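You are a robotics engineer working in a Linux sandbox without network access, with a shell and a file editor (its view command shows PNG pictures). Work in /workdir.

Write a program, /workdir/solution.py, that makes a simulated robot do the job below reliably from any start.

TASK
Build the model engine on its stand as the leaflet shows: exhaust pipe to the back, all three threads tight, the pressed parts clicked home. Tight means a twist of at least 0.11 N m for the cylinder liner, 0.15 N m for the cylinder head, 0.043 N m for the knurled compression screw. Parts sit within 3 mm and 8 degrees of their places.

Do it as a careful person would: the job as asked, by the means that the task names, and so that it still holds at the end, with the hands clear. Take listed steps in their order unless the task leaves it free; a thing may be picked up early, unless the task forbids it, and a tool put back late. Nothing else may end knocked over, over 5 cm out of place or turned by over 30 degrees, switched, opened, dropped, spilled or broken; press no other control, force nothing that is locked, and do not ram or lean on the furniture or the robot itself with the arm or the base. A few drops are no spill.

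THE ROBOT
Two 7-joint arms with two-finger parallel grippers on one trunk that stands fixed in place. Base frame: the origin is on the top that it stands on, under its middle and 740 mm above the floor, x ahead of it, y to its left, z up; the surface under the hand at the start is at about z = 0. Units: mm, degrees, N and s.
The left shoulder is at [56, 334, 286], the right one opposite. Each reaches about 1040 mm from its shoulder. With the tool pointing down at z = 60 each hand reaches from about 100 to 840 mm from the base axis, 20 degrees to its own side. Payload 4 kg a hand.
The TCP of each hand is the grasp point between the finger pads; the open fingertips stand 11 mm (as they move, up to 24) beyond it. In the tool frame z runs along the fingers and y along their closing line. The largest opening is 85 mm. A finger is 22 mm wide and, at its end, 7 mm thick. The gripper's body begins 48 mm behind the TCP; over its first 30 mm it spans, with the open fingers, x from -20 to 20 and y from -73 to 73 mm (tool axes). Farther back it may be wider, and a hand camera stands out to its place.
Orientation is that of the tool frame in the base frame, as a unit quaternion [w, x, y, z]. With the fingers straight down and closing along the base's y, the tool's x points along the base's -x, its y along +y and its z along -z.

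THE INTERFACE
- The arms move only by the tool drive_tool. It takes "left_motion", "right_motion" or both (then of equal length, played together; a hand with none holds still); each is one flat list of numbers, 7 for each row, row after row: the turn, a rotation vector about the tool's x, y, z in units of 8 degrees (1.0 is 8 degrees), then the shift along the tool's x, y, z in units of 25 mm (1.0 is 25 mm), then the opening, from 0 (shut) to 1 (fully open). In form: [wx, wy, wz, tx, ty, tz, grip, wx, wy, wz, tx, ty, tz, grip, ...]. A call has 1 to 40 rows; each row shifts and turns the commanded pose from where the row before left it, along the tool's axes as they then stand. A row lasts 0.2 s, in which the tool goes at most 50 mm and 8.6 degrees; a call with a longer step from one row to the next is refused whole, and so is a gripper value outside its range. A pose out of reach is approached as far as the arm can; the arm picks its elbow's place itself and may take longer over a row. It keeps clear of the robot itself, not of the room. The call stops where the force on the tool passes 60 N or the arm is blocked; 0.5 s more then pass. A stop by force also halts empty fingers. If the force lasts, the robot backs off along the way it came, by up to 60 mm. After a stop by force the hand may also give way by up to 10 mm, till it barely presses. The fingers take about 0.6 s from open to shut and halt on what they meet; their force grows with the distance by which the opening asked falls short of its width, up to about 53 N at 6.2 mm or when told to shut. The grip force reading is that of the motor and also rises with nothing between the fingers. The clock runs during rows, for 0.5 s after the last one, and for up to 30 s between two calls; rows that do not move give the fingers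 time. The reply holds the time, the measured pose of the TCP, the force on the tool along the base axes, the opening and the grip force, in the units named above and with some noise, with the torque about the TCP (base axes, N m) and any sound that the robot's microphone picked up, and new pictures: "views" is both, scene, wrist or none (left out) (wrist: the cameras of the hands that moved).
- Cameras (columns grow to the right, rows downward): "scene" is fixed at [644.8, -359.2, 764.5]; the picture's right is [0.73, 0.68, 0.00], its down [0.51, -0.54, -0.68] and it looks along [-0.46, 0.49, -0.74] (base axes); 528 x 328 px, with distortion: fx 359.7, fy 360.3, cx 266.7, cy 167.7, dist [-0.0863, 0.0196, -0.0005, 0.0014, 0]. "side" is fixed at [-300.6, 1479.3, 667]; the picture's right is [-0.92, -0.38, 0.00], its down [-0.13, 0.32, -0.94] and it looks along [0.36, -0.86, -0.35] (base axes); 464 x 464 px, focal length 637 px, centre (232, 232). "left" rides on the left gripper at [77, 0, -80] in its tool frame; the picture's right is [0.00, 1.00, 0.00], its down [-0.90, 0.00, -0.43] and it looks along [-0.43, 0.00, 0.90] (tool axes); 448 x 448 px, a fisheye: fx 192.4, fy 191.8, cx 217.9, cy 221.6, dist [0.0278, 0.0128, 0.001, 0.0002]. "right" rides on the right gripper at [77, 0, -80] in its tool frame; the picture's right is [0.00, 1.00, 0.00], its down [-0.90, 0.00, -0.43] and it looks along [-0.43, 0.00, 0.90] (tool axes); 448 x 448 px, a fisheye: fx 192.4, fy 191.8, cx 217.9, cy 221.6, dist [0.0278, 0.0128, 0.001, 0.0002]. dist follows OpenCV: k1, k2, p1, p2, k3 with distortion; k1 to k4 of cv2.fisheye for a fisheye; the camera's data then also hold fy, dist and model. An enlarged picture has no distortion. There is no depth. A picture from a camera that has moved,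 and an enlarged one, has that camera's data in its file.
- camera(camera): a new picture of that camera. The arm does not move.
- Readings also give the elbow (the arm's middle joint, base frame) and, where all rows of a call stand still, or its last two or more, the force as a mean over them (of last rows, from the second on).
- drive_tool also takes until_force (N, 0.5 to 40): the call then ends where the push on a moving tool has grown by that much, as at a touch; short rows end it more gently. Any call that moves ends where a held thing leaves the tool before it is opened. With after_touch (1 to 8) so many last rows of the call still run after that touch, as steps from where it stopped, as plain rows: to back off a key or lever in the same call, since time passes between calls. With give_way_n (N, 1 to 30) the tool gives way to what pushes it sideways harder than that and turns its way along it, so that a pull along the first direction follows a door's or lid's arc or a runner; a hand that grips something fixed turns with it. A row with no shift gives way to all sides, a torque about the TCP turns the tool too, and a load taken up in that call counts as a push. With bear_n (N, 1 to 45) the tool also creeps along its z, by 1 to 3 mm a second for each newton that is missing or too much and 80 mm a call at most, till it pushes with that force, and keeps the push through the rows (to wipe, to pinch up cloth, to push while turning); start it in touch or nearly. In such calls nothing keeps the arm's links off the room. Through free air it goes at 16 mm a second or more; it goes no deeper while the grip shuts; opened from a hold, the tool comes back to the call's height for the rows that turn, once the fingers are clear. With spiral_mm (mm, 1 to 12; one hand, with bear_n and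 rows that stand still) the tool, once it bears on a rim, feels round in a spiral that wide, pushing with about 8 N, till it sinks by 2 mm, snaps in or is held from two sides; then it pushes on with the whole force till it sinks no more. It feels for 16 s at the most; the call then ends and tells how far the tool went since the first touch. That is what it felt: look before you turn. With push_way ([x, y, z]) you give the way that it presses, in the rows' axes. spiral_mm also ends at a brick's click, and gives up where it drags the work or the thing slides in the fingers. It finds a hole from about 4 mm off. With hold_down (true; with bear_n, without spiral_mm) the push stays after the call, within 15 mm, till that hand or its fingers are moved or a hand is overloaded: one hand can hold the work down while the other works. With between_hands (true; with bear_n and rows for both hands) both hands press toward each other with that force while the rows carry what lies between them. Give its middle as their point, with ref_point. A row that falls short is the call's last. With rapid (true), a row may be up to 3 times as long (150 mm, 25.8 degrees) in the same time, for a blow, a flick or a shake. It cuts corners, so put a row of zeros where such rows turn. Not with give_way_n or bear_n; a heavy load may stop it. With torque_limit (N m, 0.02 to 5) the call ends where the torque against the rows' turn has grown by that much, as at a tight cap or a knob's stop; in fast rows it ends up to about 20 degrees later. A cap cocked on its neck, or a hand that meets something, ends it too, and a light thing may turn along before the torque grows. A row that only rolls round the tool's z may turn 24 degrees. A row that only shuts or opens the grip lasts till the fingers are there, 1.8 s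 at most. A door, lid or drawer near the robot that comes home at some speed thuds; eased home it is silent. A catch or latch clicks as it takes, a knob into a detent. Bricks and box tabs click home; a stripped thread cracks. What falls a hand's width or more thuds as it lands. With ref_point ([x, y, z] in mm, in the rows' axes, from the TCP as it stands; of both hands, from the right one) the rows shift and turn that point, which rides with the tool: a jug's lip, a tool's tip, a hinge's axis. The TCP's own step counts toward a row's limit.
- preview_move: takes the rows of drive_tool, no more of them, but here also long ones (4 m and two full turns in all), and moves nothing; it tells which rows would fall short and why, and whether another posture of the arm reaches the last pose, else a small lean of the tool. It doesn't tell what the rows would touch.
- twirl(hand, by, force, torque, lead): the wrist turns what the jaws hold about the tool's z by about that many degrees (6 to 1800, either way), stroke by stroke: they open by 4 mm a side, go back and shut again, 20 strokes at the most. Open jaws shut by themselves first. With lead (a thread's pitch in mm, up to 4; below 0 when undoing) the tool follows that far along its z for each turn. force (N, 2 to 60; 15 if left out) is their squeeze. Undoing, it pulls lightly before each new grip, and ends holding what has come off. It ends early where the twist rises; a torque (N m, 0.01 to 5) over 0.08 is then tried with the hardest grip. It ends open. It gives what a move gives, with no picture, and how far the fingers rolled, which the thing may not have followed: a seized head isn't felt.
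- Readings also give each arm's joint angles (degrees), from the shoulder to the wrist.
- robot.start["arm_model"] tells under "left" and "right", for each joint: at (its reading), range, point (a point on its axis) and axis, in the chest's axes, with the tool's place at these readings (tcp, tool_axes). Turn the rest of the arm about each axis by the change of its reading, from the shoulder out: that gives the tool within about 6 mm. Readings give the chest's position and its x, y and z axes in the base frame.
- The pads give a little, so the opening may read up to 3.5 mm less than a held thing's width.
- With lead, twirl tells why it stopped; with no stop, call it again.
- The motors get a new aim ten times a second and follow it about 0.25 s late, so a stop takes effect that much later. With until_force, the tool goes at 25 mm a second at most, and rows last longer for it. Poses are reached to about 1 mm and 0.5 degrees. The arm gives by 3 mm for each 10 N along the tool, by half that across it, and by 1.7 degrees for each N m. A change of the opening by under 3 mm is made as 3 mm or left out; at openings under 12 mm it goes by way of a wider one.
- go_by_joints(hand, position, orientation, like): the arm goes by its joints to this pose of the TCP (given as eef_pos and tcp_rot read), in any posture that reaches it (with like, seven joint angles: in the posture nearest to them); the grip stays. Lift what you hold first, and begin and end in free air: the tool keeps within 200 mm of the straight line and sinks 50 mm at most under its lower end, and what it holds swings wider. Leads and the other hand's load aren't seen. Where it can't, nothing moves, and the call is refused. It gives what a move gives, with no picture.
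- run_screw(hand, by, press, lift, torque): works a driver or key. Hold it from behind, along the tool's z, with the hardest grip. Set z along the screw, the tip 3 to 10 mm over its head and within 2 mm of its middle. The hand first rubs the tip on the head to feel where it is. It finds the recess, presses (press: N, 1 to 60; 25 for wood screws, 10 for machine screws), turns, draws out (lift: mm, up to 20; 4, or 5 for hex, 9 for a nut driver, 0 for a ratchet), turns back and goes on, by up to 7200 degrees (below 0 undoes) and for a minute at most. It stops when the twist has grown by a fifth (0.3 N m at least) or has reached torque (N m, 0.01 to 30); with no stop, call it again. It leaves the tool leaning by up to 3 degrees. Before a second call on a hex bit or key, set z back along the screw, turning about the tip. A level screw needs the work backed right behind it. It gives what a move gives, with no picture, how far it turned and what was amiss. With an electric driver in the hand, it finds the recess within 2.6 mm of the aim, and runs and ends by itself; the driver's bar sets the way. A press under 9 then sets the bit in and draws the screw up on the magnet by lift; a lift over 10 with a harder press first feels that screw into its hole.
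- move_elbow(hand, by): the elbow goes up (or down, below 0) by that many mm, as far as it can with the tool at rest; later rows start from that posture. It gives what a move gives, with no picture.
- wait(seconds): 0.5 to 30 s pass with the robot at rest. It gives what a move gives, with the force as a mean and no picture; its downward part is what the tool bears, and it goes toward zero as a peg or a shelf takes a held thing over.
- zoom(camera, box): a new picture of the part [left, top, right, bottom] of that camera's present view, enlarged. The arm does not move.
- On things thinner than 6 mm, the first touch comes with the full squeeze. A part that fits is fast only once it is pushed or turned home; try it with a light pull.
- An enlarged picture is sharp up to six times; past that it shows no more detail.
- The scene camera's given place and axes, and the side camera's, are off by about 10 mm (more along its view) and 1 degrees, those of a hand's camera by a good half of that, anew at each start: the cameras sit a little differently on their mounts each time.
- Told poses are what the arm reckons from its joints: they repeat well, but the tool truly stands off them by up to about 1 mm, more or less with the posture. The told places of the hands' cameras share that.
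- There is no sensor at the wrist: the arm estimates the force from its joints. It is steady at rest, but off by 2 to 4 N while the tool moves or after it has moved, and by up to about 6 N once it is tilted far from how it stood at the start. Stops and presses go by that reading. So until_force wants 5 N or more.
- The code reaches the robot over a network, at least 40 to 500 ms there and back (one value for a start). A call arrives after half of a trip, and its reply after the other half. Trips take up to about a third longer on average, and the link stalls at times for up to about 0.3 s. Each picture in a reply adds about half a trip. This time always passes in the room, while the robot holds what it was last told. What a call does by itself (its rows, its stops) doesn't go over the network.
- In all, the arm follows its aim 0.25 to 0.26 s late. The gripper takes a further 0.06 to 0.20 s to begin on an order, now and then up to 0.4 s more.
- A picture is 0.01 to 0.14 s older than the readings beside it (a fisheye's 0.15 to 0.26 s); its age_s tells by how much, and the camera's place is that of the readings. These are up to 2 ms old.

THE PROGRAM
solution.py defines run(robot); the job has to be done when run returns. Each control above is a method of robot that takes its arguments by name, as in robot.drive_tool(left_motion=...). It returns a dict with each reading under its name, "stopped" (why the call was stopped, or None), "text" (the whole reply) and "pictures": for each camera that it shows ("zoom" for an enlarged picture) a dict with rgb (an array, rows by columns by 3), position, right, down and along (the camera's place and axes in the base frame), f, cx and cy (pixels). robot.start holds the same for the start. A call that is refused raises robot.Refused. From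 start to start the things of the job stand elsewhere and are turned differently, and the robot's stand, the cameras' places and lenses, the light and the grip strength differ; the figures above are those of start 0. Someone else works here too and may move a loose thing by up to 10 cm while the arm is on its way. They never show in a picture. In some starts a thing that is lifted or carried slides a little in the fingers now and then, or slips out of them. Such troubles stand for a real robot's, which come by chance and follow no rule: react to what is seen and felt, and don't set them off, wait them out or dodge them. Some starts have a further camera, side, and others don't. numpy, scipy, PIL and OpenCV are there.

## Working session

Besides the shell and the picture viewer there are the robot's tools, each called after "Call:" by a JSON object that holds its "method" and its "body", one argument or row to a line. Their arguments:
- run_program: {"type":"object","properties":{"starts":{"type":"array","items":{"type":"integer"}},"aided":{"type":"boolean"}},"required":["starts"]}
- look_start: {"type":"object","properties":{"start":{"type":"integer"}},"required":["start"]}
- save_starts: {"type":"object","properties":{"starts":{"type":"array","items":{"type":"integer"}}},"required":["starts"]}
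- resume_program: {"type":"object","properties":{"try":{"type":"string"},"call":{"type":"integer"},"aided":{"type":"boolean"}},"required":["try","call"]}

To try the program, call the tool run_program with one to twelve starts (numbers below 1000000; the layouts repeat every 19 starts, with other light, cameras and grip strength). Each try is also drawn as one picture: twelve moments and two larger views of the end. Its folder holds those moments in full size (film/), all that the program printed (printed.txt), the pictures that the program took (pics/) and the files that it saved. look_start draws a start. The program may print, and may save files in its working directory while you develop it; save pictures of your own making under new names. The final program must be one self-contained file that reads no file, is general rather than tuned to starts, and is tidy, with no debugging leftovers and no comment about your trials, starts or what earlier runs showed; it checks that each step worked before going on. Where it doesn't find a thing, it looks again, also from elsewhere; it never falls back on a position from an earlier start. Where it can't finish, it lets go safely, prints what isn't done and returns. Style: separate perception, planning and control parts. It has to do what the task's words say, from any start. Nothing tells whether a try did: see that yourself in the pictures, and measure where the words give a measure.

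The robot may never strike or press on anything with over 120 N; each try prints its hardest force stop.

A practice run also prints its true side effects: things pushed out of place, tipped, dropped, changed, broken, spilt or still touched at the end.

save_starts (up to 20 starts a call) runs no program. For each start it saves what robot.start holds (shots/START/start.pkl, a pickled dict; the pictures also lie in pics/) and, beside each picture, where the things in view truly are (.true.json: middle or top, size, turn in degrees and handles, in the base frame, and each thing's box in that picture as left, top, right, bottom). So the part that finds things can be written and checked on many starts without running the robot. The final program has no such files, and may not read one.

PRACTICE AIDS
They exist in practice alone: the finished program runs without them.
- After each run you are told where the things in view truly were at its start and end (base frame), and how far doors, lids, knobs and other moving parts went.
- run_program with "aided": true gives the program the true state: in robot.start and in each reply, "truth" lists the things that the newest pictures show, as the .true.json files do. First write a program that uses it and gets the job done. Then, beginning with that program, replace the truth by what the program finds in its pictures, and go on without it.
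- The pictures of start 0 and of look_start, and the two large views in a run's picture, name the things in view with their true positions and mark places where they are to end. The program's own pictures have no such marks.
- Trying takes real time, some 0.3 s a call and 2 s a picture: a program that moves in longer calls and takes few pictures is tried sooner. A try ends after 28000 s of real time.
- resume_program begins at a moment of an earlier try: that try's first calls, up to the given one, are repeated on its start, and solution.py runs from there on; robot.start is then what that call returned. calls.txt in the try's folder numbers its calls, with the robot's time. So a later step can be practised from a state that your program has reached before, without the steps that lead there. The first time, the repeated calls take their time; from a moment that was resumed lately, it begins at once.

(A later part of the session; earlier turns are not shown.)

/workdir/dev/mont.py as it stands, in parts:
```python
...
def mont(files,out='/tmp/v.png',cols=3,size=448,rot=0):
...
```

View /tmp/v.png

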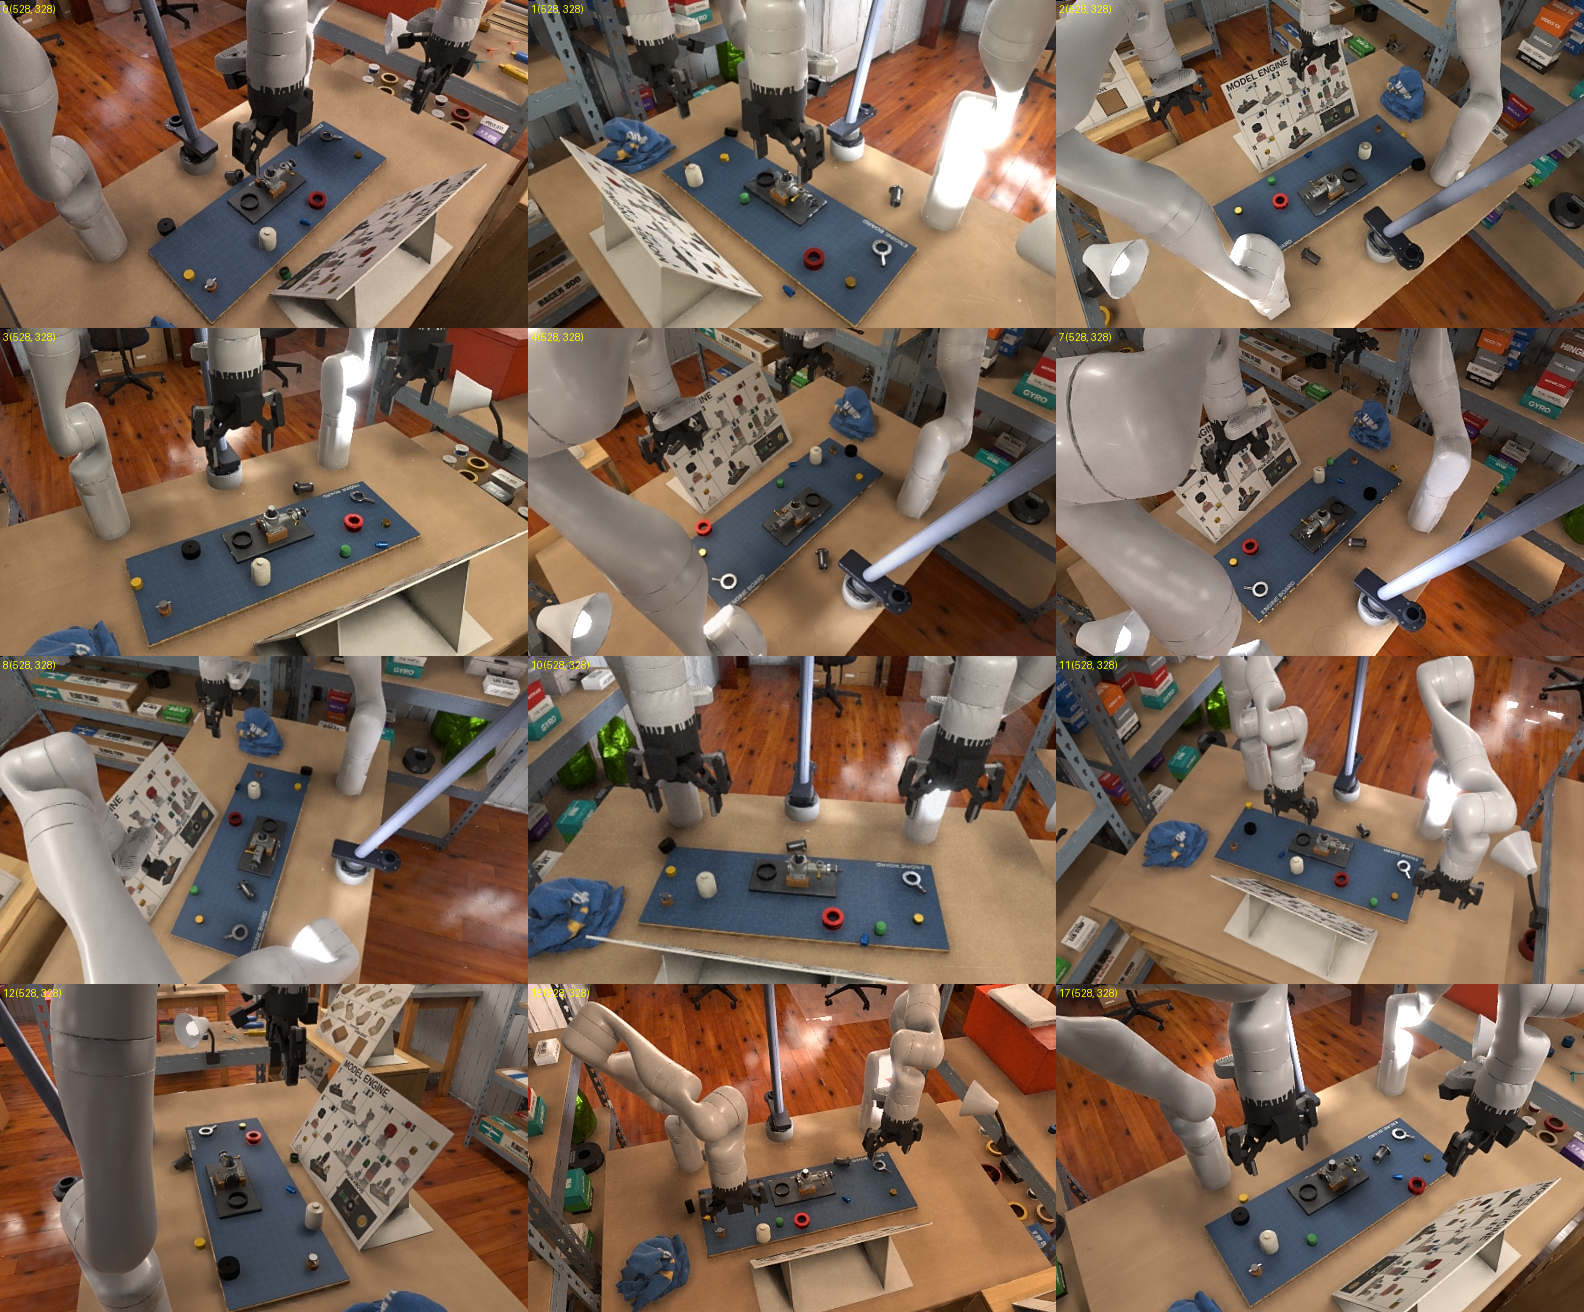

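View /workdir/runs/003_start0/film.png

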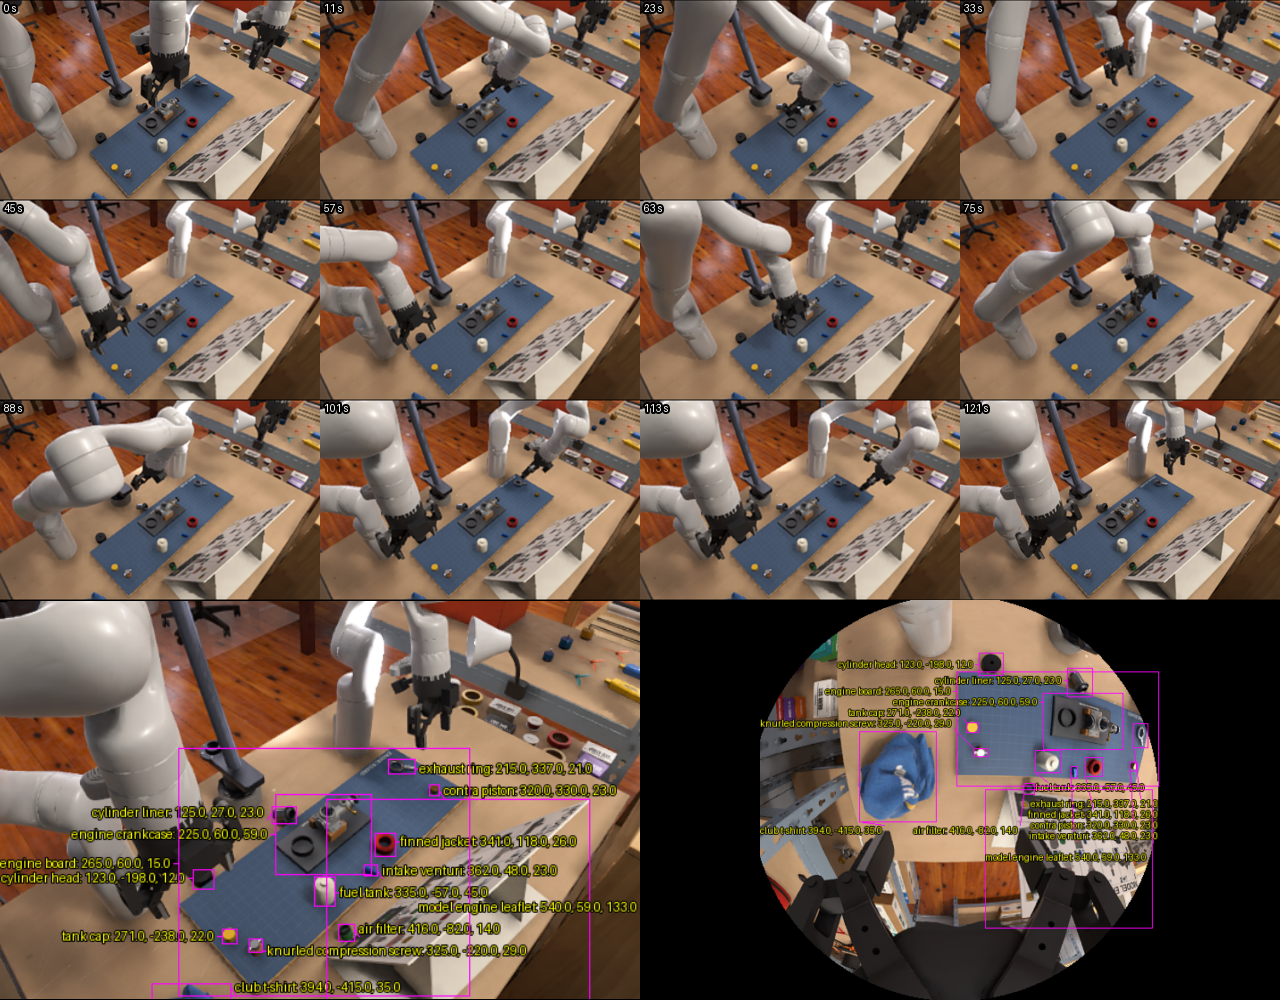

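```bash
cd /workdir; python3 - <<'EOF'
from PIL import Image, ImageDraw
import pickle
im=Image.new('RGB',(400*4,230*5))
for s in range(19):
    a=Image.open(f'shots/{s}/pics/000_right.png').convert('RGB').crop((48,0,448,230)); ImageDraw.Draw(a).text((3,3),str(s),fill=(255,255,0))
    im.paste(a,((s%4)*400,(s//4)*230))
    d=pickle.load(open(f'shots/{s}/start.pkl','rb'))
    for h in ('left','right'):
        p=d['pictures'][h]; print(s,h,p['rgb'].shape,p['f'],p['cx'],p['cy'],p['dist'],(p['position']-d[h+'_eef_pos']).round(1),p['along'],d[h+'_joint angles']) if s%3==0 else 0
im.save('/tmp/v.png')
EOF
```

```text
0 left (448, 448, 3) 192.4 217.9 221.6 [0.0278 0.0128 0.001  0.0002] [-76.8  -0.3  79.4] [ 0.4317  0.0013 -0.902 ] [-44.6, 28.9, -75.8, 90.3, 28.2, 82.9, 146.9]
0 right (448, 448, 3) 192.4 217.9 221.6 [0.0278 0.0128 0.001  0.0002] [-76.9   0.7  80.5] [ 0.4308  0.001  -0.9024] [27.0, 12.6, -15.8, 83.0, 3.4, 84.9, 137.3]
3 left (448, 448, 3) 192.4 217.9 221.6 [0.0278 0.0128 0.001  0.0002] [-77.4   0.5  79.5] [ 0.4311 -0.0023 -0.9023] [-9.4, 7.9, -31.0, 87.8, 4.1, 85.3, 158.4]
3 right (448, 448, 3) 192.4 217.9 221.6 [0.0278 0.0128 0.001  0.0002] [-76.5  -0.4  80.7] [ 0.4291 -0.0011 -0.9032] [24.4, 12.3, -17.6, 88.3, 3.8, 80.0, 137.6]
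6 left (448, 448, 3) 192.4 217.9 221.6 [0.0278 0.0128 0.001  0.0002] [-77.   -0.1  79.5] [ 4.312e-01 -9.000e-04 -9.023e-01] [14.4, 16.1, 38.8, 93.2, -10.4, 74.4, -153.9]
6 right (448, 448, 3) 192.4 217.9 221.6 [0.0278 0.0128 0.001  0.0002] [-76.5   0.8  80.5] [ 0.4304 -0.0025 -0.9027] [47.5, 21.6, 0.4, 75.6, -0.1, 82.9, 132.8]
9 left (448, 448, 3) 192.4 217.9 221.6 [0.0278 0.0128 0.001  0.0002] [-76.5   0.3  79.7] [ 4.321e-01  1.000e-04 -9.018e-01] [124.2, -29.1, 76.3, 94.3, 28.3, 92.8, 131.8]
9 right (448, 448, 3) 192.4 217.9 221.6 [0.0278 0.0128 0.001  0.0002] [-77.5   0.8  80.8] [ 4.296e-01 -9.000e-04 -9.030e-01] [1.3, 21.5, -38.4, 84.2, 13.4, 79.1, 139.6]
12 left (448, 448, 3) 192.4 217.9 221.6 [0.0278 0.0128 0.001  0.0002] [-77.    0.6  79.4] [ 0.4282 -0.003  -0.9037] [-27.5, 21.8, -50.9, 86.7, 17.0, 79.7, 155.6]
12 right (448, 448, 3) 192.4 217.9 221.6 [0.0278 0.0128 0.001  0.0002] [-77.5  -0.4  80.7] [ 0.4287 -0.0016 -0.9034] [26.4, 11.9, -15.3, 85.8, 3.1, 82.8, 138.2]
15 left (448, 448, 3) 192.4 217.9 221.6 [0.0278 0.0128 0.001  0.0002] [-77.   -0.2  79.9] [ 4.302e-01  9.000e-04 -9.027e-01] [-40.9, 32.1, -74.6, 92.5, 31.4, 79.8, 142.7]
15 right (448, 448, 3) 192.4 217.9 221.6 [0.0278 0.0128 0.001  0.0002] [-76.4   0.3  80.5] [ 4.295e-01  6.000e-04 -9.031e-01] [10.2, 35.2, -30.0, 69.3, 17.0, 79.8, 141.4]
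18 left (448, 448, 3) 192.4 217.9 221.6 [0.0278 0.0128 0.001  0.0002] [-76.6  -0.6  79.6] [ 4.307e-01  6.000e-04 -9.026e-01] [0.3, 18.7, -35.5, 85.7, 10.9, 79.1, 143.5]
18 right (448, 448, 3) 192.4 217.9 221.6 [0.0278 0.0128 0.001  0.0002] [-76.7   1.   80.3] [ 4.308e-01 -3.000e-04 -9.024e-01] [-42.4, 39.8, -85.3, 93.3, 39.9, 84.4, 133.8]
```

View /tmp/v.png

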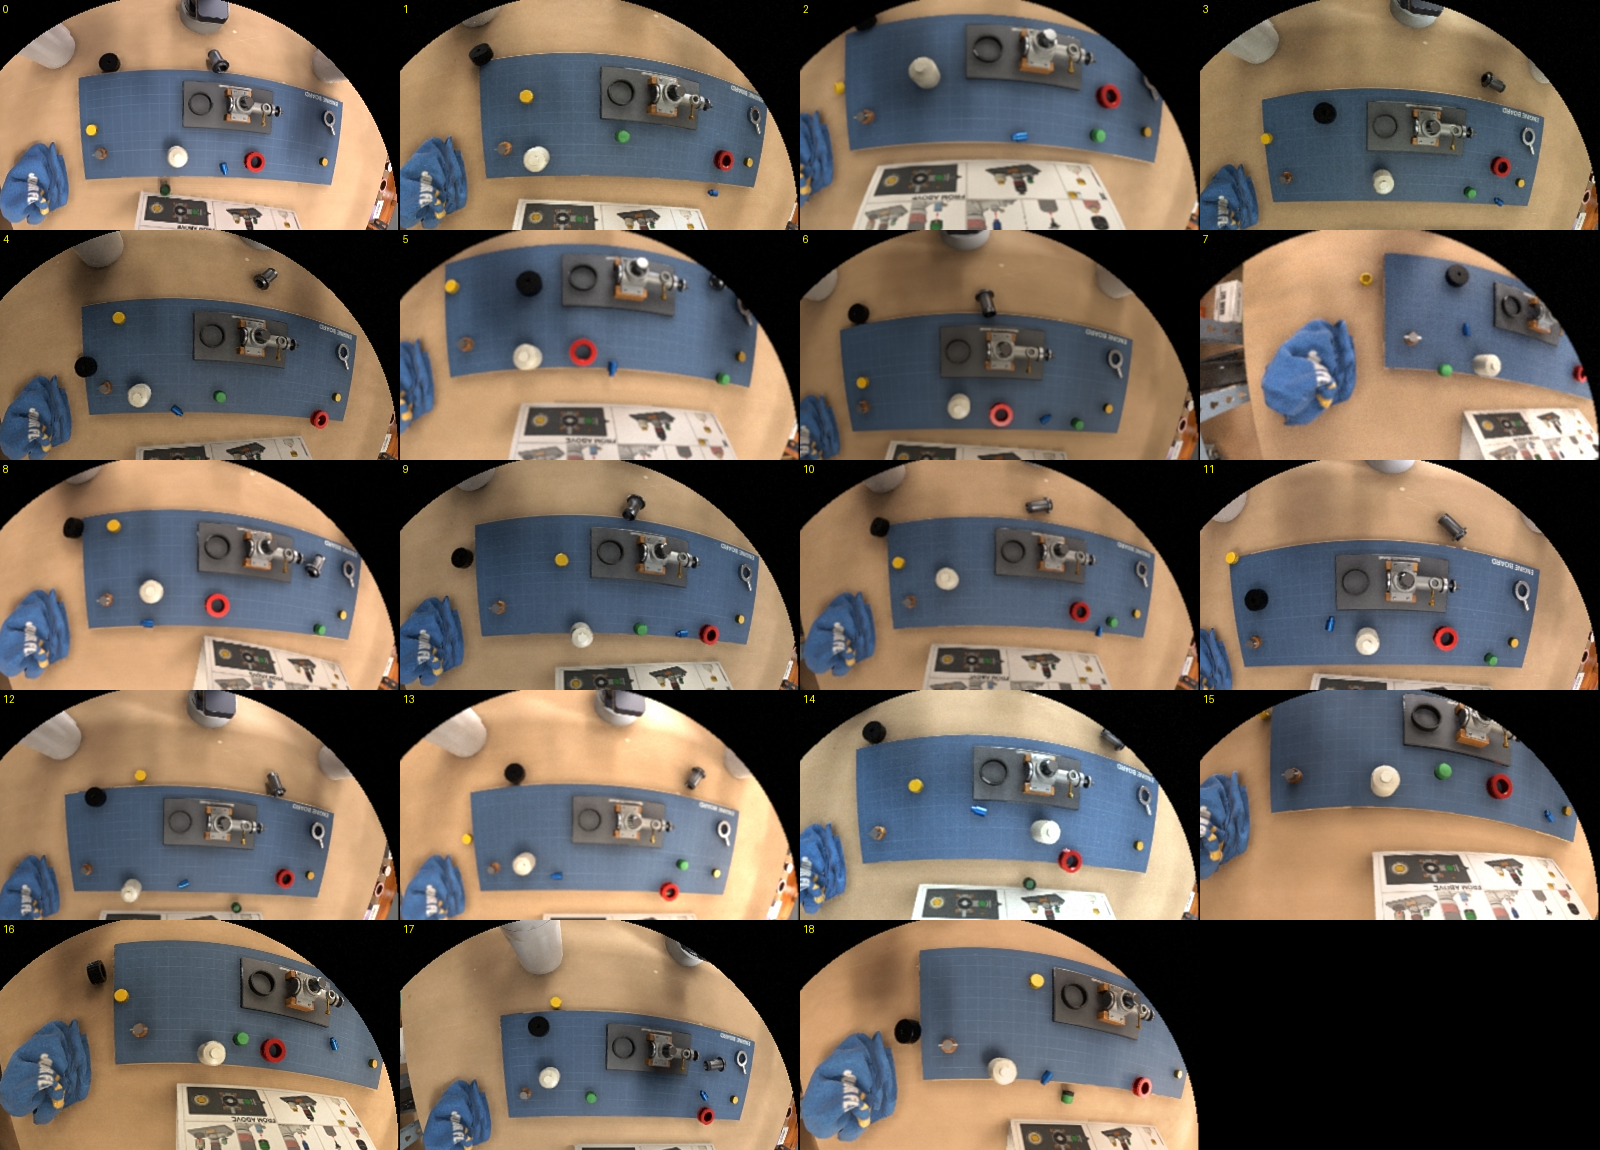

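```bash
cd /workdir; cat > dev/a_geom.py <<'EOF'
import cv2
import numpy as np
from scipy import ndimage
from scipy.optimize import least_squares
from scipy.spatial.transform import Rotation

# ----------------------------------------------------------------------------
# Geometry (mm, degrees)
# ----------------------------------------------------------------------------

X, Y, Z = np.eye(3)
DOWN = np.diag([-1.0, 1.0, -1.0])


def unit(v):
    v = np.asarray(v, float)
    return v / np.maximum(np.linalg.norm(v, axis=-1, keepdims=True), 1e-12)


def turn(axis, degrees):
    return Rotation.from_rotvec(unit(axis) * np.radians(degrees)).as_matrix()


def from_rotvec(v):
    return Rotation.from_rotvec(v).as_matrix()


def to_rotvec(R):
    return Rotation.from_matrix(R).as_rotvec()


def from_quat(q):
    return Rotation.from_quat([q[1], q[2], q[3], q[0]]).as_matrix()


def to_quat(R):
    x, y, z, w = Rotation.from_matrix(R).as_quat()
    return [float(w), float(x), float(y), float(z)]


def angle_between(a, b):
    return float(np.degrees(np.arccos(np.clip(unit(a) @ unit(b), -1, 1))))


def wrap(degrees, period=360.0):
    return (degrees + period / 2) % period - period / 2


def heading(v):
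    return float(np.degrees(np.arctan2(v[1], v[0])))


def frame_about(axis):
    """A rotation whose z is the given axis."""
    z = unit(axis)
    x = unit(np.cross(Y if abs(z[1]) < 0.9 else X, z))
    return np.column_stack([x, np.cross(z, x), z])


def tool_frame(yaw, pitch=0.0):
    """Fingers down; a positive pitch swings them toward the camera's side."""
    return turn(Z, yaw) @ turn(Y, pitch) @ DOWN
EOF
cat > dev/kin.py <<'EOF'


class Chain:
    """Forward and inverse kinematics of one arm, for many postures at once."""

    def __init__(self, start, hand):
        model = start["arm_model"][hand]
        axes = np.array(start["chest axes"], float).T
        origin = np.array(start["chest position"], float)
        self.at = np.array(model["at"], float)
        self.low, self.high = np.array(model["range"], float).T
        self.points = np.array(model["point"], float) @ axes.T + origin
        self.axes = unit(np.array(model["axis"], float) @ axes.T)
        self.tcp = axes @ np.array(model["tcp"], float) + origin
        self.rot = axes @ np.array(model["tool_axes"], float).T
        self.base = self.points[0]
        self.spin = np.sign(self.axes[0][2])
        tip = self.forward(np.array([[0.0, 30, 0, 90, 0, 60, 0]]))[0][0] - self.base
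        self.zero_heading = heading(tip)

    def forward(self, q):
        n = len(q)
        R = np.tile(np.eye(3), (n, 1, 1))
        t = np.zeros((n, 3))
        points, axes = np.empty((n, 7, 3)), np.empty((n, 7, 3))
        for i in range(7):
            points[:, i] = R @ self.points[i] + t
            axes[:, i] = R @ self.axes[i]
            R = R @ from_rotvec(np.radians(q[:, i:i + 1] - self.at[i]) * self.axes[i])
            t = points[:, i] - R @ self.points[i]
        return R @ self.tcp + t, R @ self.rot, points, axes

    def refine(self, p, R, q, rounds=8):
        """Newton steps on all joints but the third, which sets the elbow's swing."""
        q = q.copy()
        free = [0, 1, 3, 4, 5, 6]
        for _ in range(rounds):
            tcp, rot, points, axes = self.forward(q)
            error = np.hstack([(p - tcp) / 300, to_rotvec(R @ rot.transpose(0, 2, 1))])
            J = np.concatenate([np.cross(axes, tcp[:, None] - points) / 300, axes], axis=2)[:, free]
            normal = J @ J.transpose(0, 2, 1) + 1e-3 * np.eye(6)
            step = np.linalg.solve(normal, J @ error[:, :, None])[:, :, 0]
            step *= np.minimum(1, 0.6 / (np.abs(step).max(axis=1, keepdims=True) + 1e-9))
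            q[:, free] += np.degrees(step)
        return q, np.linalg.norm(error, axis=1) < 0.01

    def inverse(self, p, R, swing=0.0):
        """Elbow-up postures for tool poses, and whether each was found."""
        n = len(p)
        wrist = p - R[:, :, 2] * np.linalg.norm(self.points[5] - self.tcp)
        reach = wrist - [self.base[0], self.base[1], self.points[1][2]]
        upper = np.linalg.norm(self.points[3] - self.points[1])
        fore = np.linalg.norm(self.points[5] - self.points[3])
        d = np.clip(np.linalg.norm(reach, axis=1), 1.0, upper + fore - 5)
        inner = np.arccos(np.clip((upper ** 2 + fore ** 2 - d ** 2) / (2 * upper * fore), -1, 1))
        lift = np.arccos(np.clip((upper ** 2 + d ** 2 - fore ** 2) / (2 * upper * d), -1, 1))
        q = np.zeros((n, 7))
        q[:, 0] = wrap(self.spin * (np.degrees(np.arctan2(reach[:, 1], reach[:, 0])) - self.zero_heading))
        q[:, 1] = np.degrees(np.arctan2(np.hypot(reach[:, 0], reach[:, 1]), reach[:, 2]) - lift)
        q[:, 2] = swing
        q[:, 3] = 180 - np.degrees(inner)
        q[:, 5] = 1.0
        _, _, _, axes = self.forward(q)
        _, rot, points, _ = self.forward(q * [1, 1, 1, 1, 0, 0, 0])
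        along = rot[:, :, 2]
        q[:, 5] = np.degrees(np.arccos(np.clip(np.sum(along * R[:, :, 2], axis=1), -1, 1)))
        hinge = unit(np.cross(along, R[:, :, 2]))
        q[:, 4] = signed_angle(axes[:, 5], hinge, axes[:, 4])
        _, rot, _, axes = self.forward(q)
        q[:, 6] = signed_angle(rot[:, :, 0], R[:, :, 0], axes[:, 6])
        q, found = self.refine(p, R, q)
        return wrap(q), found


def signed_angle(a, b, about):
    return np.degrees(np.arctan2(np.sum(np.cross(a, b) * about, axis=-1), np.sum(a * b, axis=-1)))
EOF
cat dev/a_geom.py dev/kin.py > /tmp/k.py; cat >> /tmp/k.py <<'EOF'
import pickle,time
np.set_printoptions(precision=1,suppress=True,linewidth=150)
d=pickle.load(open('shots/0/start.pkl','rb'))
for h in ('left','right'):
    c=Chain(d,h); print(h,c.zero_heading,c.spin)
    tcp,rot,pts,ax=c.forward(np.zeros((1,7))); print(pts[0],ax[0],tcp,rot)
    for s in (3,9,18):
        e=pickle.load(open(f'shots/{s}/start.pkl','rb'))
        tcp,rot,pts,ax=c.forward(np.array([e[h+'_joint angles']])); print(tcp-e[h+'_eef_pos'],pts[0,3]-e[h+'_elbow'])
    R=np.array([tool_frame(y,pp) for pp in (0,-50,40) for y in (0,90,180,-90)])
    p=np.tile([275,10,120.],(len(R),1))
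    t=time.time();q,f=c.inverse(p,R);print(time.time()-t); print(np.c_[q,f])
EOF
python3 /tmp/k.py
```

```text
left -0.17762267142402763 -1.0
[[  60.1  329.9  157.6]
 [  60.1  335.2  285.9]
 [  60.1  341.7  496.4]
 [  60.1  335.3  706.7]
 [  60.1  328.9  915.1]
 [  60.1  328.8 1021.2]
 [  60.2  328.5 1188.6]] [[ 0.  0. -1.]
 [ 0.  1.  0.]
 [ 0. -0.  1.]
 [ 0.  1.  0.]
 [-0. -0.  1.]
 [ 0.  1.  0.]
 [-0. -0.  1.]] [[  60.1  328.5 1330.7]] [[[-1. -0. -0.]
  [ 0. -1. -0.]
  [-0. -0.  1.]]]
[[-0.3  0.   0.3]] [0.1 0.  0.3]
[[-0.   0.   0.1]] [-0.1 -0.2  0.6]
[[-0.1 -0.5 -0.1]] [ 0.7 -0.3 -0.2]
0.0037903785705566406
[[  55.9   25.2    0.   113.8    0.    41.   124.1    1. ]
 [  55.9   25.2    0.   113.8    0.    41.    34.1    1. ]
 [  55.9   25.2    0.   113.8    0.    41.   -55.9    1. ]
 [  55.9   25.2    0.   113.8    0.    41.  -145.9    1. ]
 [  93.8   36.3    0.   130.5   75.6   52.1   16.8    1. ]
 [  68.8   56.8    0.    72.    16.3   98.8   16.6    1. ]
 [  35.1   52.3    0.    83.1  -26.2   88.9  -23.8    1. ]
 [  20.9   34.4    0.   147.  -111.9   50.5    1.7    1. ]
 [  37.5   45.7    0.    89.4  -23.5   79.4  154.1    1. ]
 [  29.1   25.7    0.   142.6 -105.2   35.6  162.4    1. ]
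 [  87.    29.8    0.   129.4   69.5   43.3 -148.9    1. ]
 [  67.4   49.6    0.    80.3   14.3   87.9 -162.8    1. ]]
right 0.14605028684542745 1.0
[[  59.9 -330.1  157.6]
 [  59.8 -335.5  285.9]
 [  59.8 -341.9  496.4]
 [  59.9 -335.5  706.8]
 [  60.  -329.2  915.1]
 [  60.  -329.  1021.1]
 [  60.  -328.8 1188.6]] [[ 0.  0.  1.]
 [ 0.  1.  0.]
 [-0.  0. -1.]
 [ 0.  1.  0.]
 [-0.  0. -1.]
 [ 0.  1.  0.]
 [-0.  0. -1.]] [[  60.1 -328.8 1330.6]] [[[-1. -0.  0.]
  [ 0. -1. -0.]
  [ 0. -0.  1.]]]
[[ 0.5 -0.8 -0.1]] [0.1 0.1 0.6]
[[-0.4 -0.   0.2]] [-0.5  0.7 -0.1]
[[-0.1 -0.2  0. ]] [-0.6  0.2  0.2]
0.003283262252807617
[[  57.5   26.9    0.   110.7   -0.    42.5  122.5    1. ]
 [  57.5   26.9    0.   110.7   -0.    42.5 -147.5    1. ]
 [  57.5   26.9    0.   110.6   -0.    42.5  -57.5    1. ]
 [  57.5   26.9    0.   110.6   -0.    42.5   32.5    1. ]
 [  93.5   37.2    0.   126.8   73.7   52.8   20.3    1. ]
 [  25.4   34.4    0.   145.5 -115.3   50.    -0.1    1. ]
 [  36.8   53.5    0.    80.1  -27.3   90.   -25.7    1. ]
 [  69.5   59.     0.    66.7   16.   102.    17.     1. ]
 [  39.3   46.9    0.    86.5  -24.4   80.5  152.2    1. ]
 [  68.1   51.6    0.    75.5   13.9   90.7 -162.7    1. ]
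 [  87.1   31.1    0.   125.8   67.1   44.2 -145.7    1. ]
 [  33.1   26.3    0.   140.7 -107.5   34.4  160.5    1. ]]
```

```bash
cd /workdir; cat > dev/rec.py <<'EOF'


# ---- development only ----
import pickle, time
np.set_printoptions(precision=2, suppress=True, linewidth=170)
class Recorder:
    def __init__(s, robot, verbose=False):
        s.robot=robot; s.start=robot.start; s.Refused=robot.Refused; s.log=[]; s.verbose=verbose; s.tag=''
    def __getattr__(s, name):
        f=getattr(s.robot,name)
        def g(**k):
            r=f(**k)
            e={a:b for a,b in r.items() if a!='pictures'}
            e['pictures']={c:{a:(b if a!='rgb' else cv2.imencode('.png',b)[1]) for a,b in p.items()} for c,p in (r.get('pictures') or {}).items()}
            s.log.append((name,k,e,s.tag))
            return r
        return g
    def save(s):
        pickle.dump({'start':s.start,'log':s.log},open('log.pkl','wb'))
def truth(r):
    return {t['name']:t for t in r['truth']}
def extra(r):
    keys=('clock','left_','right_','chest ')
    return ' | '.join(l for l in r['text'].split('\n') if not l.startswith(keys))
EOF
cat > dev/simple.py <<'EOF'

CAMP=np.array([77,0,-80.]); CAMA=np.array([-0.431,0,0.902])
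class Arm:
    def __init__(s,robot,hand):
        s.r=robot; s.h=hand; s.up(robot.start); s.g=min(1.0,robot.start[hand+'_width']/85); s.c=Chain(pickle.loads(ARMS) if 0 else robot.start,hand) if 'arm_model' in robot.start else None
    def up(s,r):
        s.last=r; s.p=np.array(r[s.h+'_eef_pos'],float); s.R=from_quat(r[s.h+'_tcp_rot']); s.q=np.array(r[s.h+'_joint angles']); s.w=r[s.h+'_width']; s.F=np.array(r[s.h+'_force']); s.T=np.array(r[s.h+'_wrist_torque']); return r
    def show(s,tag=''):
        print(tag,'t',s.last['clock'],'p',s.p,'rv',np.degrees(to_rotvec(s.R@DOWN.T)),'w',s.w,'gf',s.last[s.h+'_grasp_force'],'F',s.F,'T',s.T,extra(s.last))
    def rows(s,p,R,g,step=30,turn=8,n=None):
        rv=to_rotvec(s.R.T@R)
        if n is None: n=int(max(1,np.ceil(np.linalg.norm(p-s.p)/step),np.ceil(np.degrees(np.linalg.norm(rv))/turn)))
        out=[];Rc=s.R.copy();d=(p-s.p)/n
        for i in range(n):
            out.append(list(np.degrees(rv/n)/8)+list(Rc.T@d/25)+[g]); Rc=Rc@from_rotvec(rv/n)
        return out
    def drive(s,rows,**k):
        for i in range(0,len(rows),40):
            r=s.up(s.r.drive_tool(**{s.h+'_motion':[float(x) for row in rows[i:i+40] for x in row]},**k))
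            if r['stopped']: print('STOP',r['stopped']); break
        return r
    def move(s,p,R=None,g=None,step=30,turn=8,**k):
        if g is not None: s.g=g
        if R is None: R=s.R
        return s.drive(s.rows(np.array(p,float),R,s.g,step,turn),**k)
    def joints(s,p,R):
        p=np.array(p,float)
        q,f=s.c.inverse(p[None],R[None])
        ok=f[0] and (q[0]>s.c.low+1).all() and (q[0]<s.c.high-1).all()
        if not ok: print('no ik',p,q); return None
        try:
            return s.up(s.r.go_by_joints(hand=s.h,position=[float(x) for x in p],orientation=to_quat(R),like=[float(x) for x in q[0]]))
        except s.r.Refused as e:
            print('refused',e); return None
    def go(s,p,R,zs=200):
        p=np.array(p,float)
        if s.p[2]<zs: s.move([s.p[0],s.p[1],zs])
        if s.joints([p[0],p[1],max(p[2],zs)],R) is None: return False
        if p[2]<zs: s.move(p,R)
        return True
    def grip(s,g):
        s.g=g; return s.drive([[0]*6+[g]])
    def campose(s,target,dist,R):
        return np.array(target,float)-R@(CAMA*dist+CAMP)
    def zoom(s,target,rad):
        c=s.p+s.R@CAMP; d=s.R.T@(np.array(target,float)-c)
        v=np.array([d[1],-0.902*d[0]-0.431*d[2],d@CAMA])
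        th=np.arctan2(np.hypot(v[0],v[1]),v[2]); rr=np.hypot(v[0],v[1])+1e-9
        td=th*(1+0.0278*th**2+0.0128*th**4)
        u=217.9+192.4*td*v[0]/rr; w=221.6+192.4*td*v[1]/rr
        h=192.4*np.arctan(rad/np.linalg.norm(v))
        r=s.r.zoom(camera=s.h,box=[int(round(min(448,max(0,x)))) for x in (u-h,w-h,u+h,w+h)])
        return r['pictures']['zoom']
EOF
cat > /tmp/t.py <<'EOF'
def run(robot):
    robot=Recorder(robot)
    try: main(robot)
    finally: robot.save()
def main(robot):
    T=truth(robot.start)
    L=Arm(robot,'left');Rr=Arm(robot,'right')
    c=np.array(T['engine crankcase']['centre'])
    # gripper pictures
    L.go([330,100,250],tool_frame(0))
    for yaw in (0,90):
        L.go([330,100,250],tool_frame(yaw))
        R=tool_frame(90,-115)
        tg=np.array([330,100,310.])
        Rr.go(Rr.campose(tg,330,R),R)
        for g in (1,0.5,0.25,0):
            L.grip(g); L.show('L%d'%yaw)
            robot.tag='grip%d_%g'%(yaw,g); Rr.zoom(tg,125)
    L.grip(1)
    Rr.go([330,-330,300],DOWN)
    for A in (L,Rr):
        sg=1 if A is Rr else -1
        for yaw,pitch in ((0,25),(sg*90,25),(-sg*90,10),(180,10),(0,-20),(sg*60,-30),(sg*150,0),(sg*90,-55),(sg*20,-50)):
            R=tool_frame(yaw,pitch); tg=c+[0,5,10]
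            if A.go(A.campose(tg,230,R),R):
                robot.tag='stand_%s_%d_%d'%(A.h,yaw,pitch); A.show(robot.tag); print(A.q)
                A.zoom(tg,120); A.zoom(tg+[0,30,10],50)
        A.go([330,-sg*330,300],DOWN)
EOF
cat dev/a_geom.py dev/kin.py dev/rec.py dev/simple.py /tmp/t.py > solution.py
```

```text
(no output)
```

Call:
{"method": "run_program", "body": {
  "starts": [3],
  "aided": true
}}

```text
start 3: the program ran to its end; ended at 110 s after 72 calls; force stops 0; side effects: none; picture: runs/004_start3/film.png
truly, at the start (base frame, mm): exhaust ring middle [265.0, 287.0, 21.0], turned -55.0 degrees; finned jacket middle [337.0, 206.0, 26.0], turned -77.0 degrees; fuel tank middle [383.0, -63.0, 45.0], turned 1.0 degrees; cylinder liner middle [152.0, 173.0, 16.0], turned 154.0 degrees; contra piston middle [370.0, 280.0, 23.0], turned -90.0 degrees; cylinder head middle [247.0, -175.0, 27.0], turned -64.0 degrees; knurled compression screw middle [375.0, -270.0, 29.0], turned -90.0 degrees; intake venturi middle [423.0, 223.0, 23.0], turned 154.0 degrees; air filter middle [404.0, 136.0, 27.0], turned 10.0 degrees; tank cap middle [285.0, -308.0, 22.0], turned 99.0 degrees; engine crankcase middle [275.0, 10.0, 59.0], turned -90.0 degrees; engine board middle [315.0, 10.0, 15.0], turned -90.0 degrees; model engine leaflet middle [608.0, 69.0, 133.0], turned -91.0 degrees
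truly, at the end (base frame, mm): exhaust ring middle [265.0, 287.0, 21.0], turned -55.0 degrees; finned jacket middle [337.0, 206.0, 26.0], turned -77.0 degrees; fuel tank middle [383.0, -63.0, 45.0], turned 1.0 degrees; cylinder liner middle [152.0, 173.0, 16.0], turned 154.0 degrees; contra piston middle [370.0, 280.0, 23.0], turned -90.0 degrees; cylinder head middle [247.0, -175.0, 27.0], turned -64.0 degrees; knurled compression screw middle [375.0, -270.0, 29.0], turned -90.0 degrees; intake venturi middle [423.0, 223.0, 23.0], turned 154.0 degrees; air filter middle [404.0, 136.0, 27.0], turned 10.0 degrees; tank cap middle [285.0, -308.0, 22.0], turned 99.0 degrees; engine crankcase middle [275.0, 10.0, 59.0], turned -90.0 degrees; engine board middle [315.0, 10.0, 15.0], turned -90.0 degrees; model engine leaflet middle [608.0, 69.0, 133.0], turned -91.0 degrees
 -160.0]
[ 62.9  14.3   0.1 113.1  11.9  48.7 -70.2]
stand_left_0_-20 t 53.7 p [209.8  14.7 181.3] rv [  0.   -20.15  -0.23] w 85.3 gf 0.1 F [ 0.4  0.6 -0.2] T [0.08 0.03 0.13] left joints allow a turn about the tool's z of: [110.0, -330.0]
[ 79.2  13.4  -3.2 121.9  29.5  45.8  76.8]
no ik [233.55  86.79 200.  ] [[  48.11   -8.85    0.    146.93  -25.6    13.76 -144.74]]
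stand_left_-150_0 t 66.0 p [293.4  26.5 196.4] rv [   0.16   -0.   -149.73] w 85.3 gf 0.0 F [-1.5  1.   1.5] T [-0.06 -0.29  0.28] left joints allow a turn about the tool's z of: [330.0, -160.0]
[ 54.2  17.4   2.4 107.8  -0.7  54.8 -81.7]
no ik [275.  132.1 200. ] [[-14.84  19.87   0.   145.63 -66.38  59.81 -16.26]]
stand_left_-20_-50 t 77.1 p [169.5  52.5 150.5] rv [ -8.56 -49.44 -18.66] w 85.3 gf 0.0 F [-0.3  0.4  2.2] T [ 0.09  0.06 -0.06] left hand out of reach, approached as far as the arm can: row 3 (row 3: joint 4 at its end (1 is at the shoulder); short by 17.0 mm and 0.0 degrees) | left joints allow a turn about the tool's z of: [190.0, -170.0]
[ 75.2  49.  -67.3 144.8  73.4  95.   -4.8]
no ik [330. 330. 300.] [[  -0.31   -4.      0.    111.84   -0.     72.16 -179.72]]
stand_right_0_25 t 82.5 p [309.1  14.2 193.8] rv [ 0.12 25.18  0.12] w 85.3 gf 0.0 F [2.5 0.3 0. ] T [-0.14  0.48 -0.09] right joints allow a turn about the tool's z of: [350.0, -100.0]
[ 39.8  35.1  -3.6  84.9 -15.2  79.3 142.4]
refused it found no way there; nothing moved
stand_right_-90_10 t 92.1 p [274.7  15.1 198.8] rv [  7.76   7.51 -89.36] w 85.3 gf 0.2 F [ 1.4  3.6 -0.7] T [-0.56  0.28  0.01] right joints allow a turn about the tool's z of: [270.0, -210.0]
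[ 52.6  15.2  -1.2 111.5  -7.5  45.5  41.5]
stand_right_180_10 t 102.2 p [274.8  15.7 198.5] rv [-15.64  -0.36 179.09] w 85.3 gf 0.1 F [ 2.6  1.6 -2.8] T [-0.24  0.37  0.  ] right joints allow a turn about the tool's z of: [150.0, -300.0]
[ 65.7  17.3   1.2 108.6  11.2  50.1 -71.6]
refused it found no way there; nothing moved
no ik [233.55 -56.79 200.  ] [[  54.87   -5.04    0.    144.03  -13.11   11.41 -162.68]]
stand_right_150_0 t 107.5 p [293.3   4.6 195.7] rv [  0.    -0.16 149.87] w 85.3 gf 0.0 F [ 5.1  3.  -0.7] T [-0.47  0.82  0.08] right joints allow a turn about the tool's z of: [140.0, -330.0]
[ 55.9  20.3   1.3 103.5  -0.5  56.1 -84.5]
no ik [ 275.  -102.1  200. ] [[ -7.06  19.56   0.   146.51 -73.8   57.84 -16.4 ]]
refused it found no way there; nothing moved
no ik [ 330. -330.  300.] [[  -0.25   -3.95    0.    111.79    0.     72.17 -179.72]]
```

```bash
cd /workdir; head -c 2500 runs/004_start3/printed.txt; cat > dev/loadlog.py <<'EOF'
import pickle, cv2, numpy as np, glob
def load(run):
    d=glob.glob(f'/workdir/runs/{run}*')[0] if not run.startswith('/') else run
    L=pickle.load(open(d+'/log.pkl','rb'))
    for name,k,e,tag in L['log']:
        for c,p in e['pictures'].items():
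            p['rgb']=cv2.imdecode(p['rgb'],cv2.IMREAD_COLOR)
    return L
def zooms(L,pref=''):
    return [(tag,k['camera'],e['pictures']['zoom'],e) for name,k,e,tag in L['log'] if name=='zoom' and tag.startswith(pref)]
EOF
cd dev; python3 -c "
from loadlog import *; from mont import mont
L=load('004'); z=zooms(L,'grip'); print([a[0] for a in z]); mont([a[2]['rgb'] for a in z],cols=4,size=400)
exec(open('a_geom.py').read())
np.set_printoptions(precision=3,suppress=True)
for tag,h,p,e in zooms(L):
    R=from_quat(e[h+'_tcp_rot']); print(tag,R.T@(p['position']-e[h+'_eef_pos']),R.T@p['along'],R.T@p['right'])
" | awk 'NR%2==1'
```

```text
refused it found no way there; nothing moved
L0 t 5.5 p [329.8  99.7 250.1] rv [0.11 0.11 0.11] w 85.3 gf 0.1 F [1.  1.6 1.6] T [-0.1   0.13  0.07] left joints allow a turn about the tool's z of: [40.0, -360.0]
L0 t 8.0 p [329.8  99.7 250.1] rv [0.11 0.11 0.11] w 42.8 gf 0.1 F [0.9 1.8 1.6] T [-0.12  0.12  0.07] left joints allow a turn about the tool's z of: [40.0, -360.0]
L0 t 10.0 p [329.8  99.7 250.1] rv [0.11 0.11 0.11] w 20.7 gf 0.1 F [1.1 1.7 1.5] T [-0.12  0.15  0.07] left joints allow a turn about the tool's z of: [40.0, -360.0]
L0 t 11.8 p [329.8  99.7 250.1] rv [0.11 0.11 0.11] w 0.0 gf 35.1 F [1.1 1.6 1.4] T [-0.1   0.14  0.07] left joints allow a turn about the tool's z of: [40.0, -360.0]
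refused it found no way there; nothing moved
L90 t 19.9 p [330.2  99.9 250.1] rv [ 0.    0.13 90.  ] w 85.3 gf 0.1 F [-0.1  0.6  1.3] T [ 0.06 -0.1   0.04] left joints allow a turn about the tool's z of: [130.0, -230.0]
L90 t 21.9 p [330.2  99.9 250.1] rv [ 0.    0.13 90.  ] w 42.5 gf 0.0 F [-0.1  0.7  1.2] T [ 0.05 -0.1   0.04] left joints allow a turn about the tool's z of: [130.0, -230.0]
L90 t 23.9 p [330.2  99.9 250.1] rv [ 0.    0.13 90.  ] w 21.1 gf 0.2 F [0.1 0.6 1.4] T [ 0.07 -0.07  0.03] left joints allow a turn about the tool's z of: [130.0, -230.0]
L90 t 25.9 p [330.2  99.9 250.1] rv [ 0.    0.13 90.  ] w 0.0 gf 32.0 F [0.1 0.6 1.3] T [ 0.08 -0.07  0.03] left joints allow a turn about the tool's z of: [130.0, -230.0]
no ik [ 330. -330.  300.] [[  -0.25   -3.95    0.    111.79    0.     72.17 -179.72]]
refused it found no way there; nothing moved
refused it found no way there; nothing moved
stand_left_90_10 t 31.9 p [275.6  16.6 198.7] rv [-7.9   8.15 89.82] w 85.3 gf 0.0 F [0.6 1.8 0. ] T [-0.23 -0.02  0.07] left joints allow a turn about the tool's z of: [220.0, -280.0]
[ 46.3  12.5  -4.2 115.6  -8.1  44.5  45. ]
stand_left_180_10 t 41.9 p [274.1  14.8 197.9] rv [-15.65  -0.18 179.2 ] w 85.3 gf 0.0 F [0.2 1.5 2.7] T [-0.22  0.15  0.01] left joints allow a turn about the tool's z of: [310.0, -160.0]
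[ 62.9  14.3   0.1 113.1  11.9  48.7 -70.2]
stand_left_0_-20 t 53.7 p [209.8  14.7 181.3] rv [  0.   -20.15  -0.23] w 85.3 gf 0.1 F [ 0.4  0.6 -0.2] T [0.08 0.03 0.13] left joints allow a turn about the tool's z of: [110.0, -330.0]
[ 79.2  13.4  -3.2 121.9  29.5  45.8  76.8]
no ik [233.55  86.79 200.  ] [[  48.11   -8.85    0.    146.93  -25.6    13.76 -144.74]]
stand_left_-150_0 t 66.0 p [293.4  26.5 196.4] rv [   0.16   -0.   -149.73] w 85.3 gf 0.0 F['grip0_1', 'grip0_0.5', 'grip0_0.25', 'grip0_0', 'grip90_1', 'grip90_0.5', 'grip90_0.25', 'grip90_0']Traceback (most recent call last):
  File "<string>", line 7, in <module>
    R=from_quat(e[h+'_tcp_rot']); print(tag,R.T@(p['position']-e[h+'_eef_pos']),R.T@p['along'],R.T@p['right'])
                ~^^^^^^^^^^^^^^
KeyError: 'right_tcp_rot'
```

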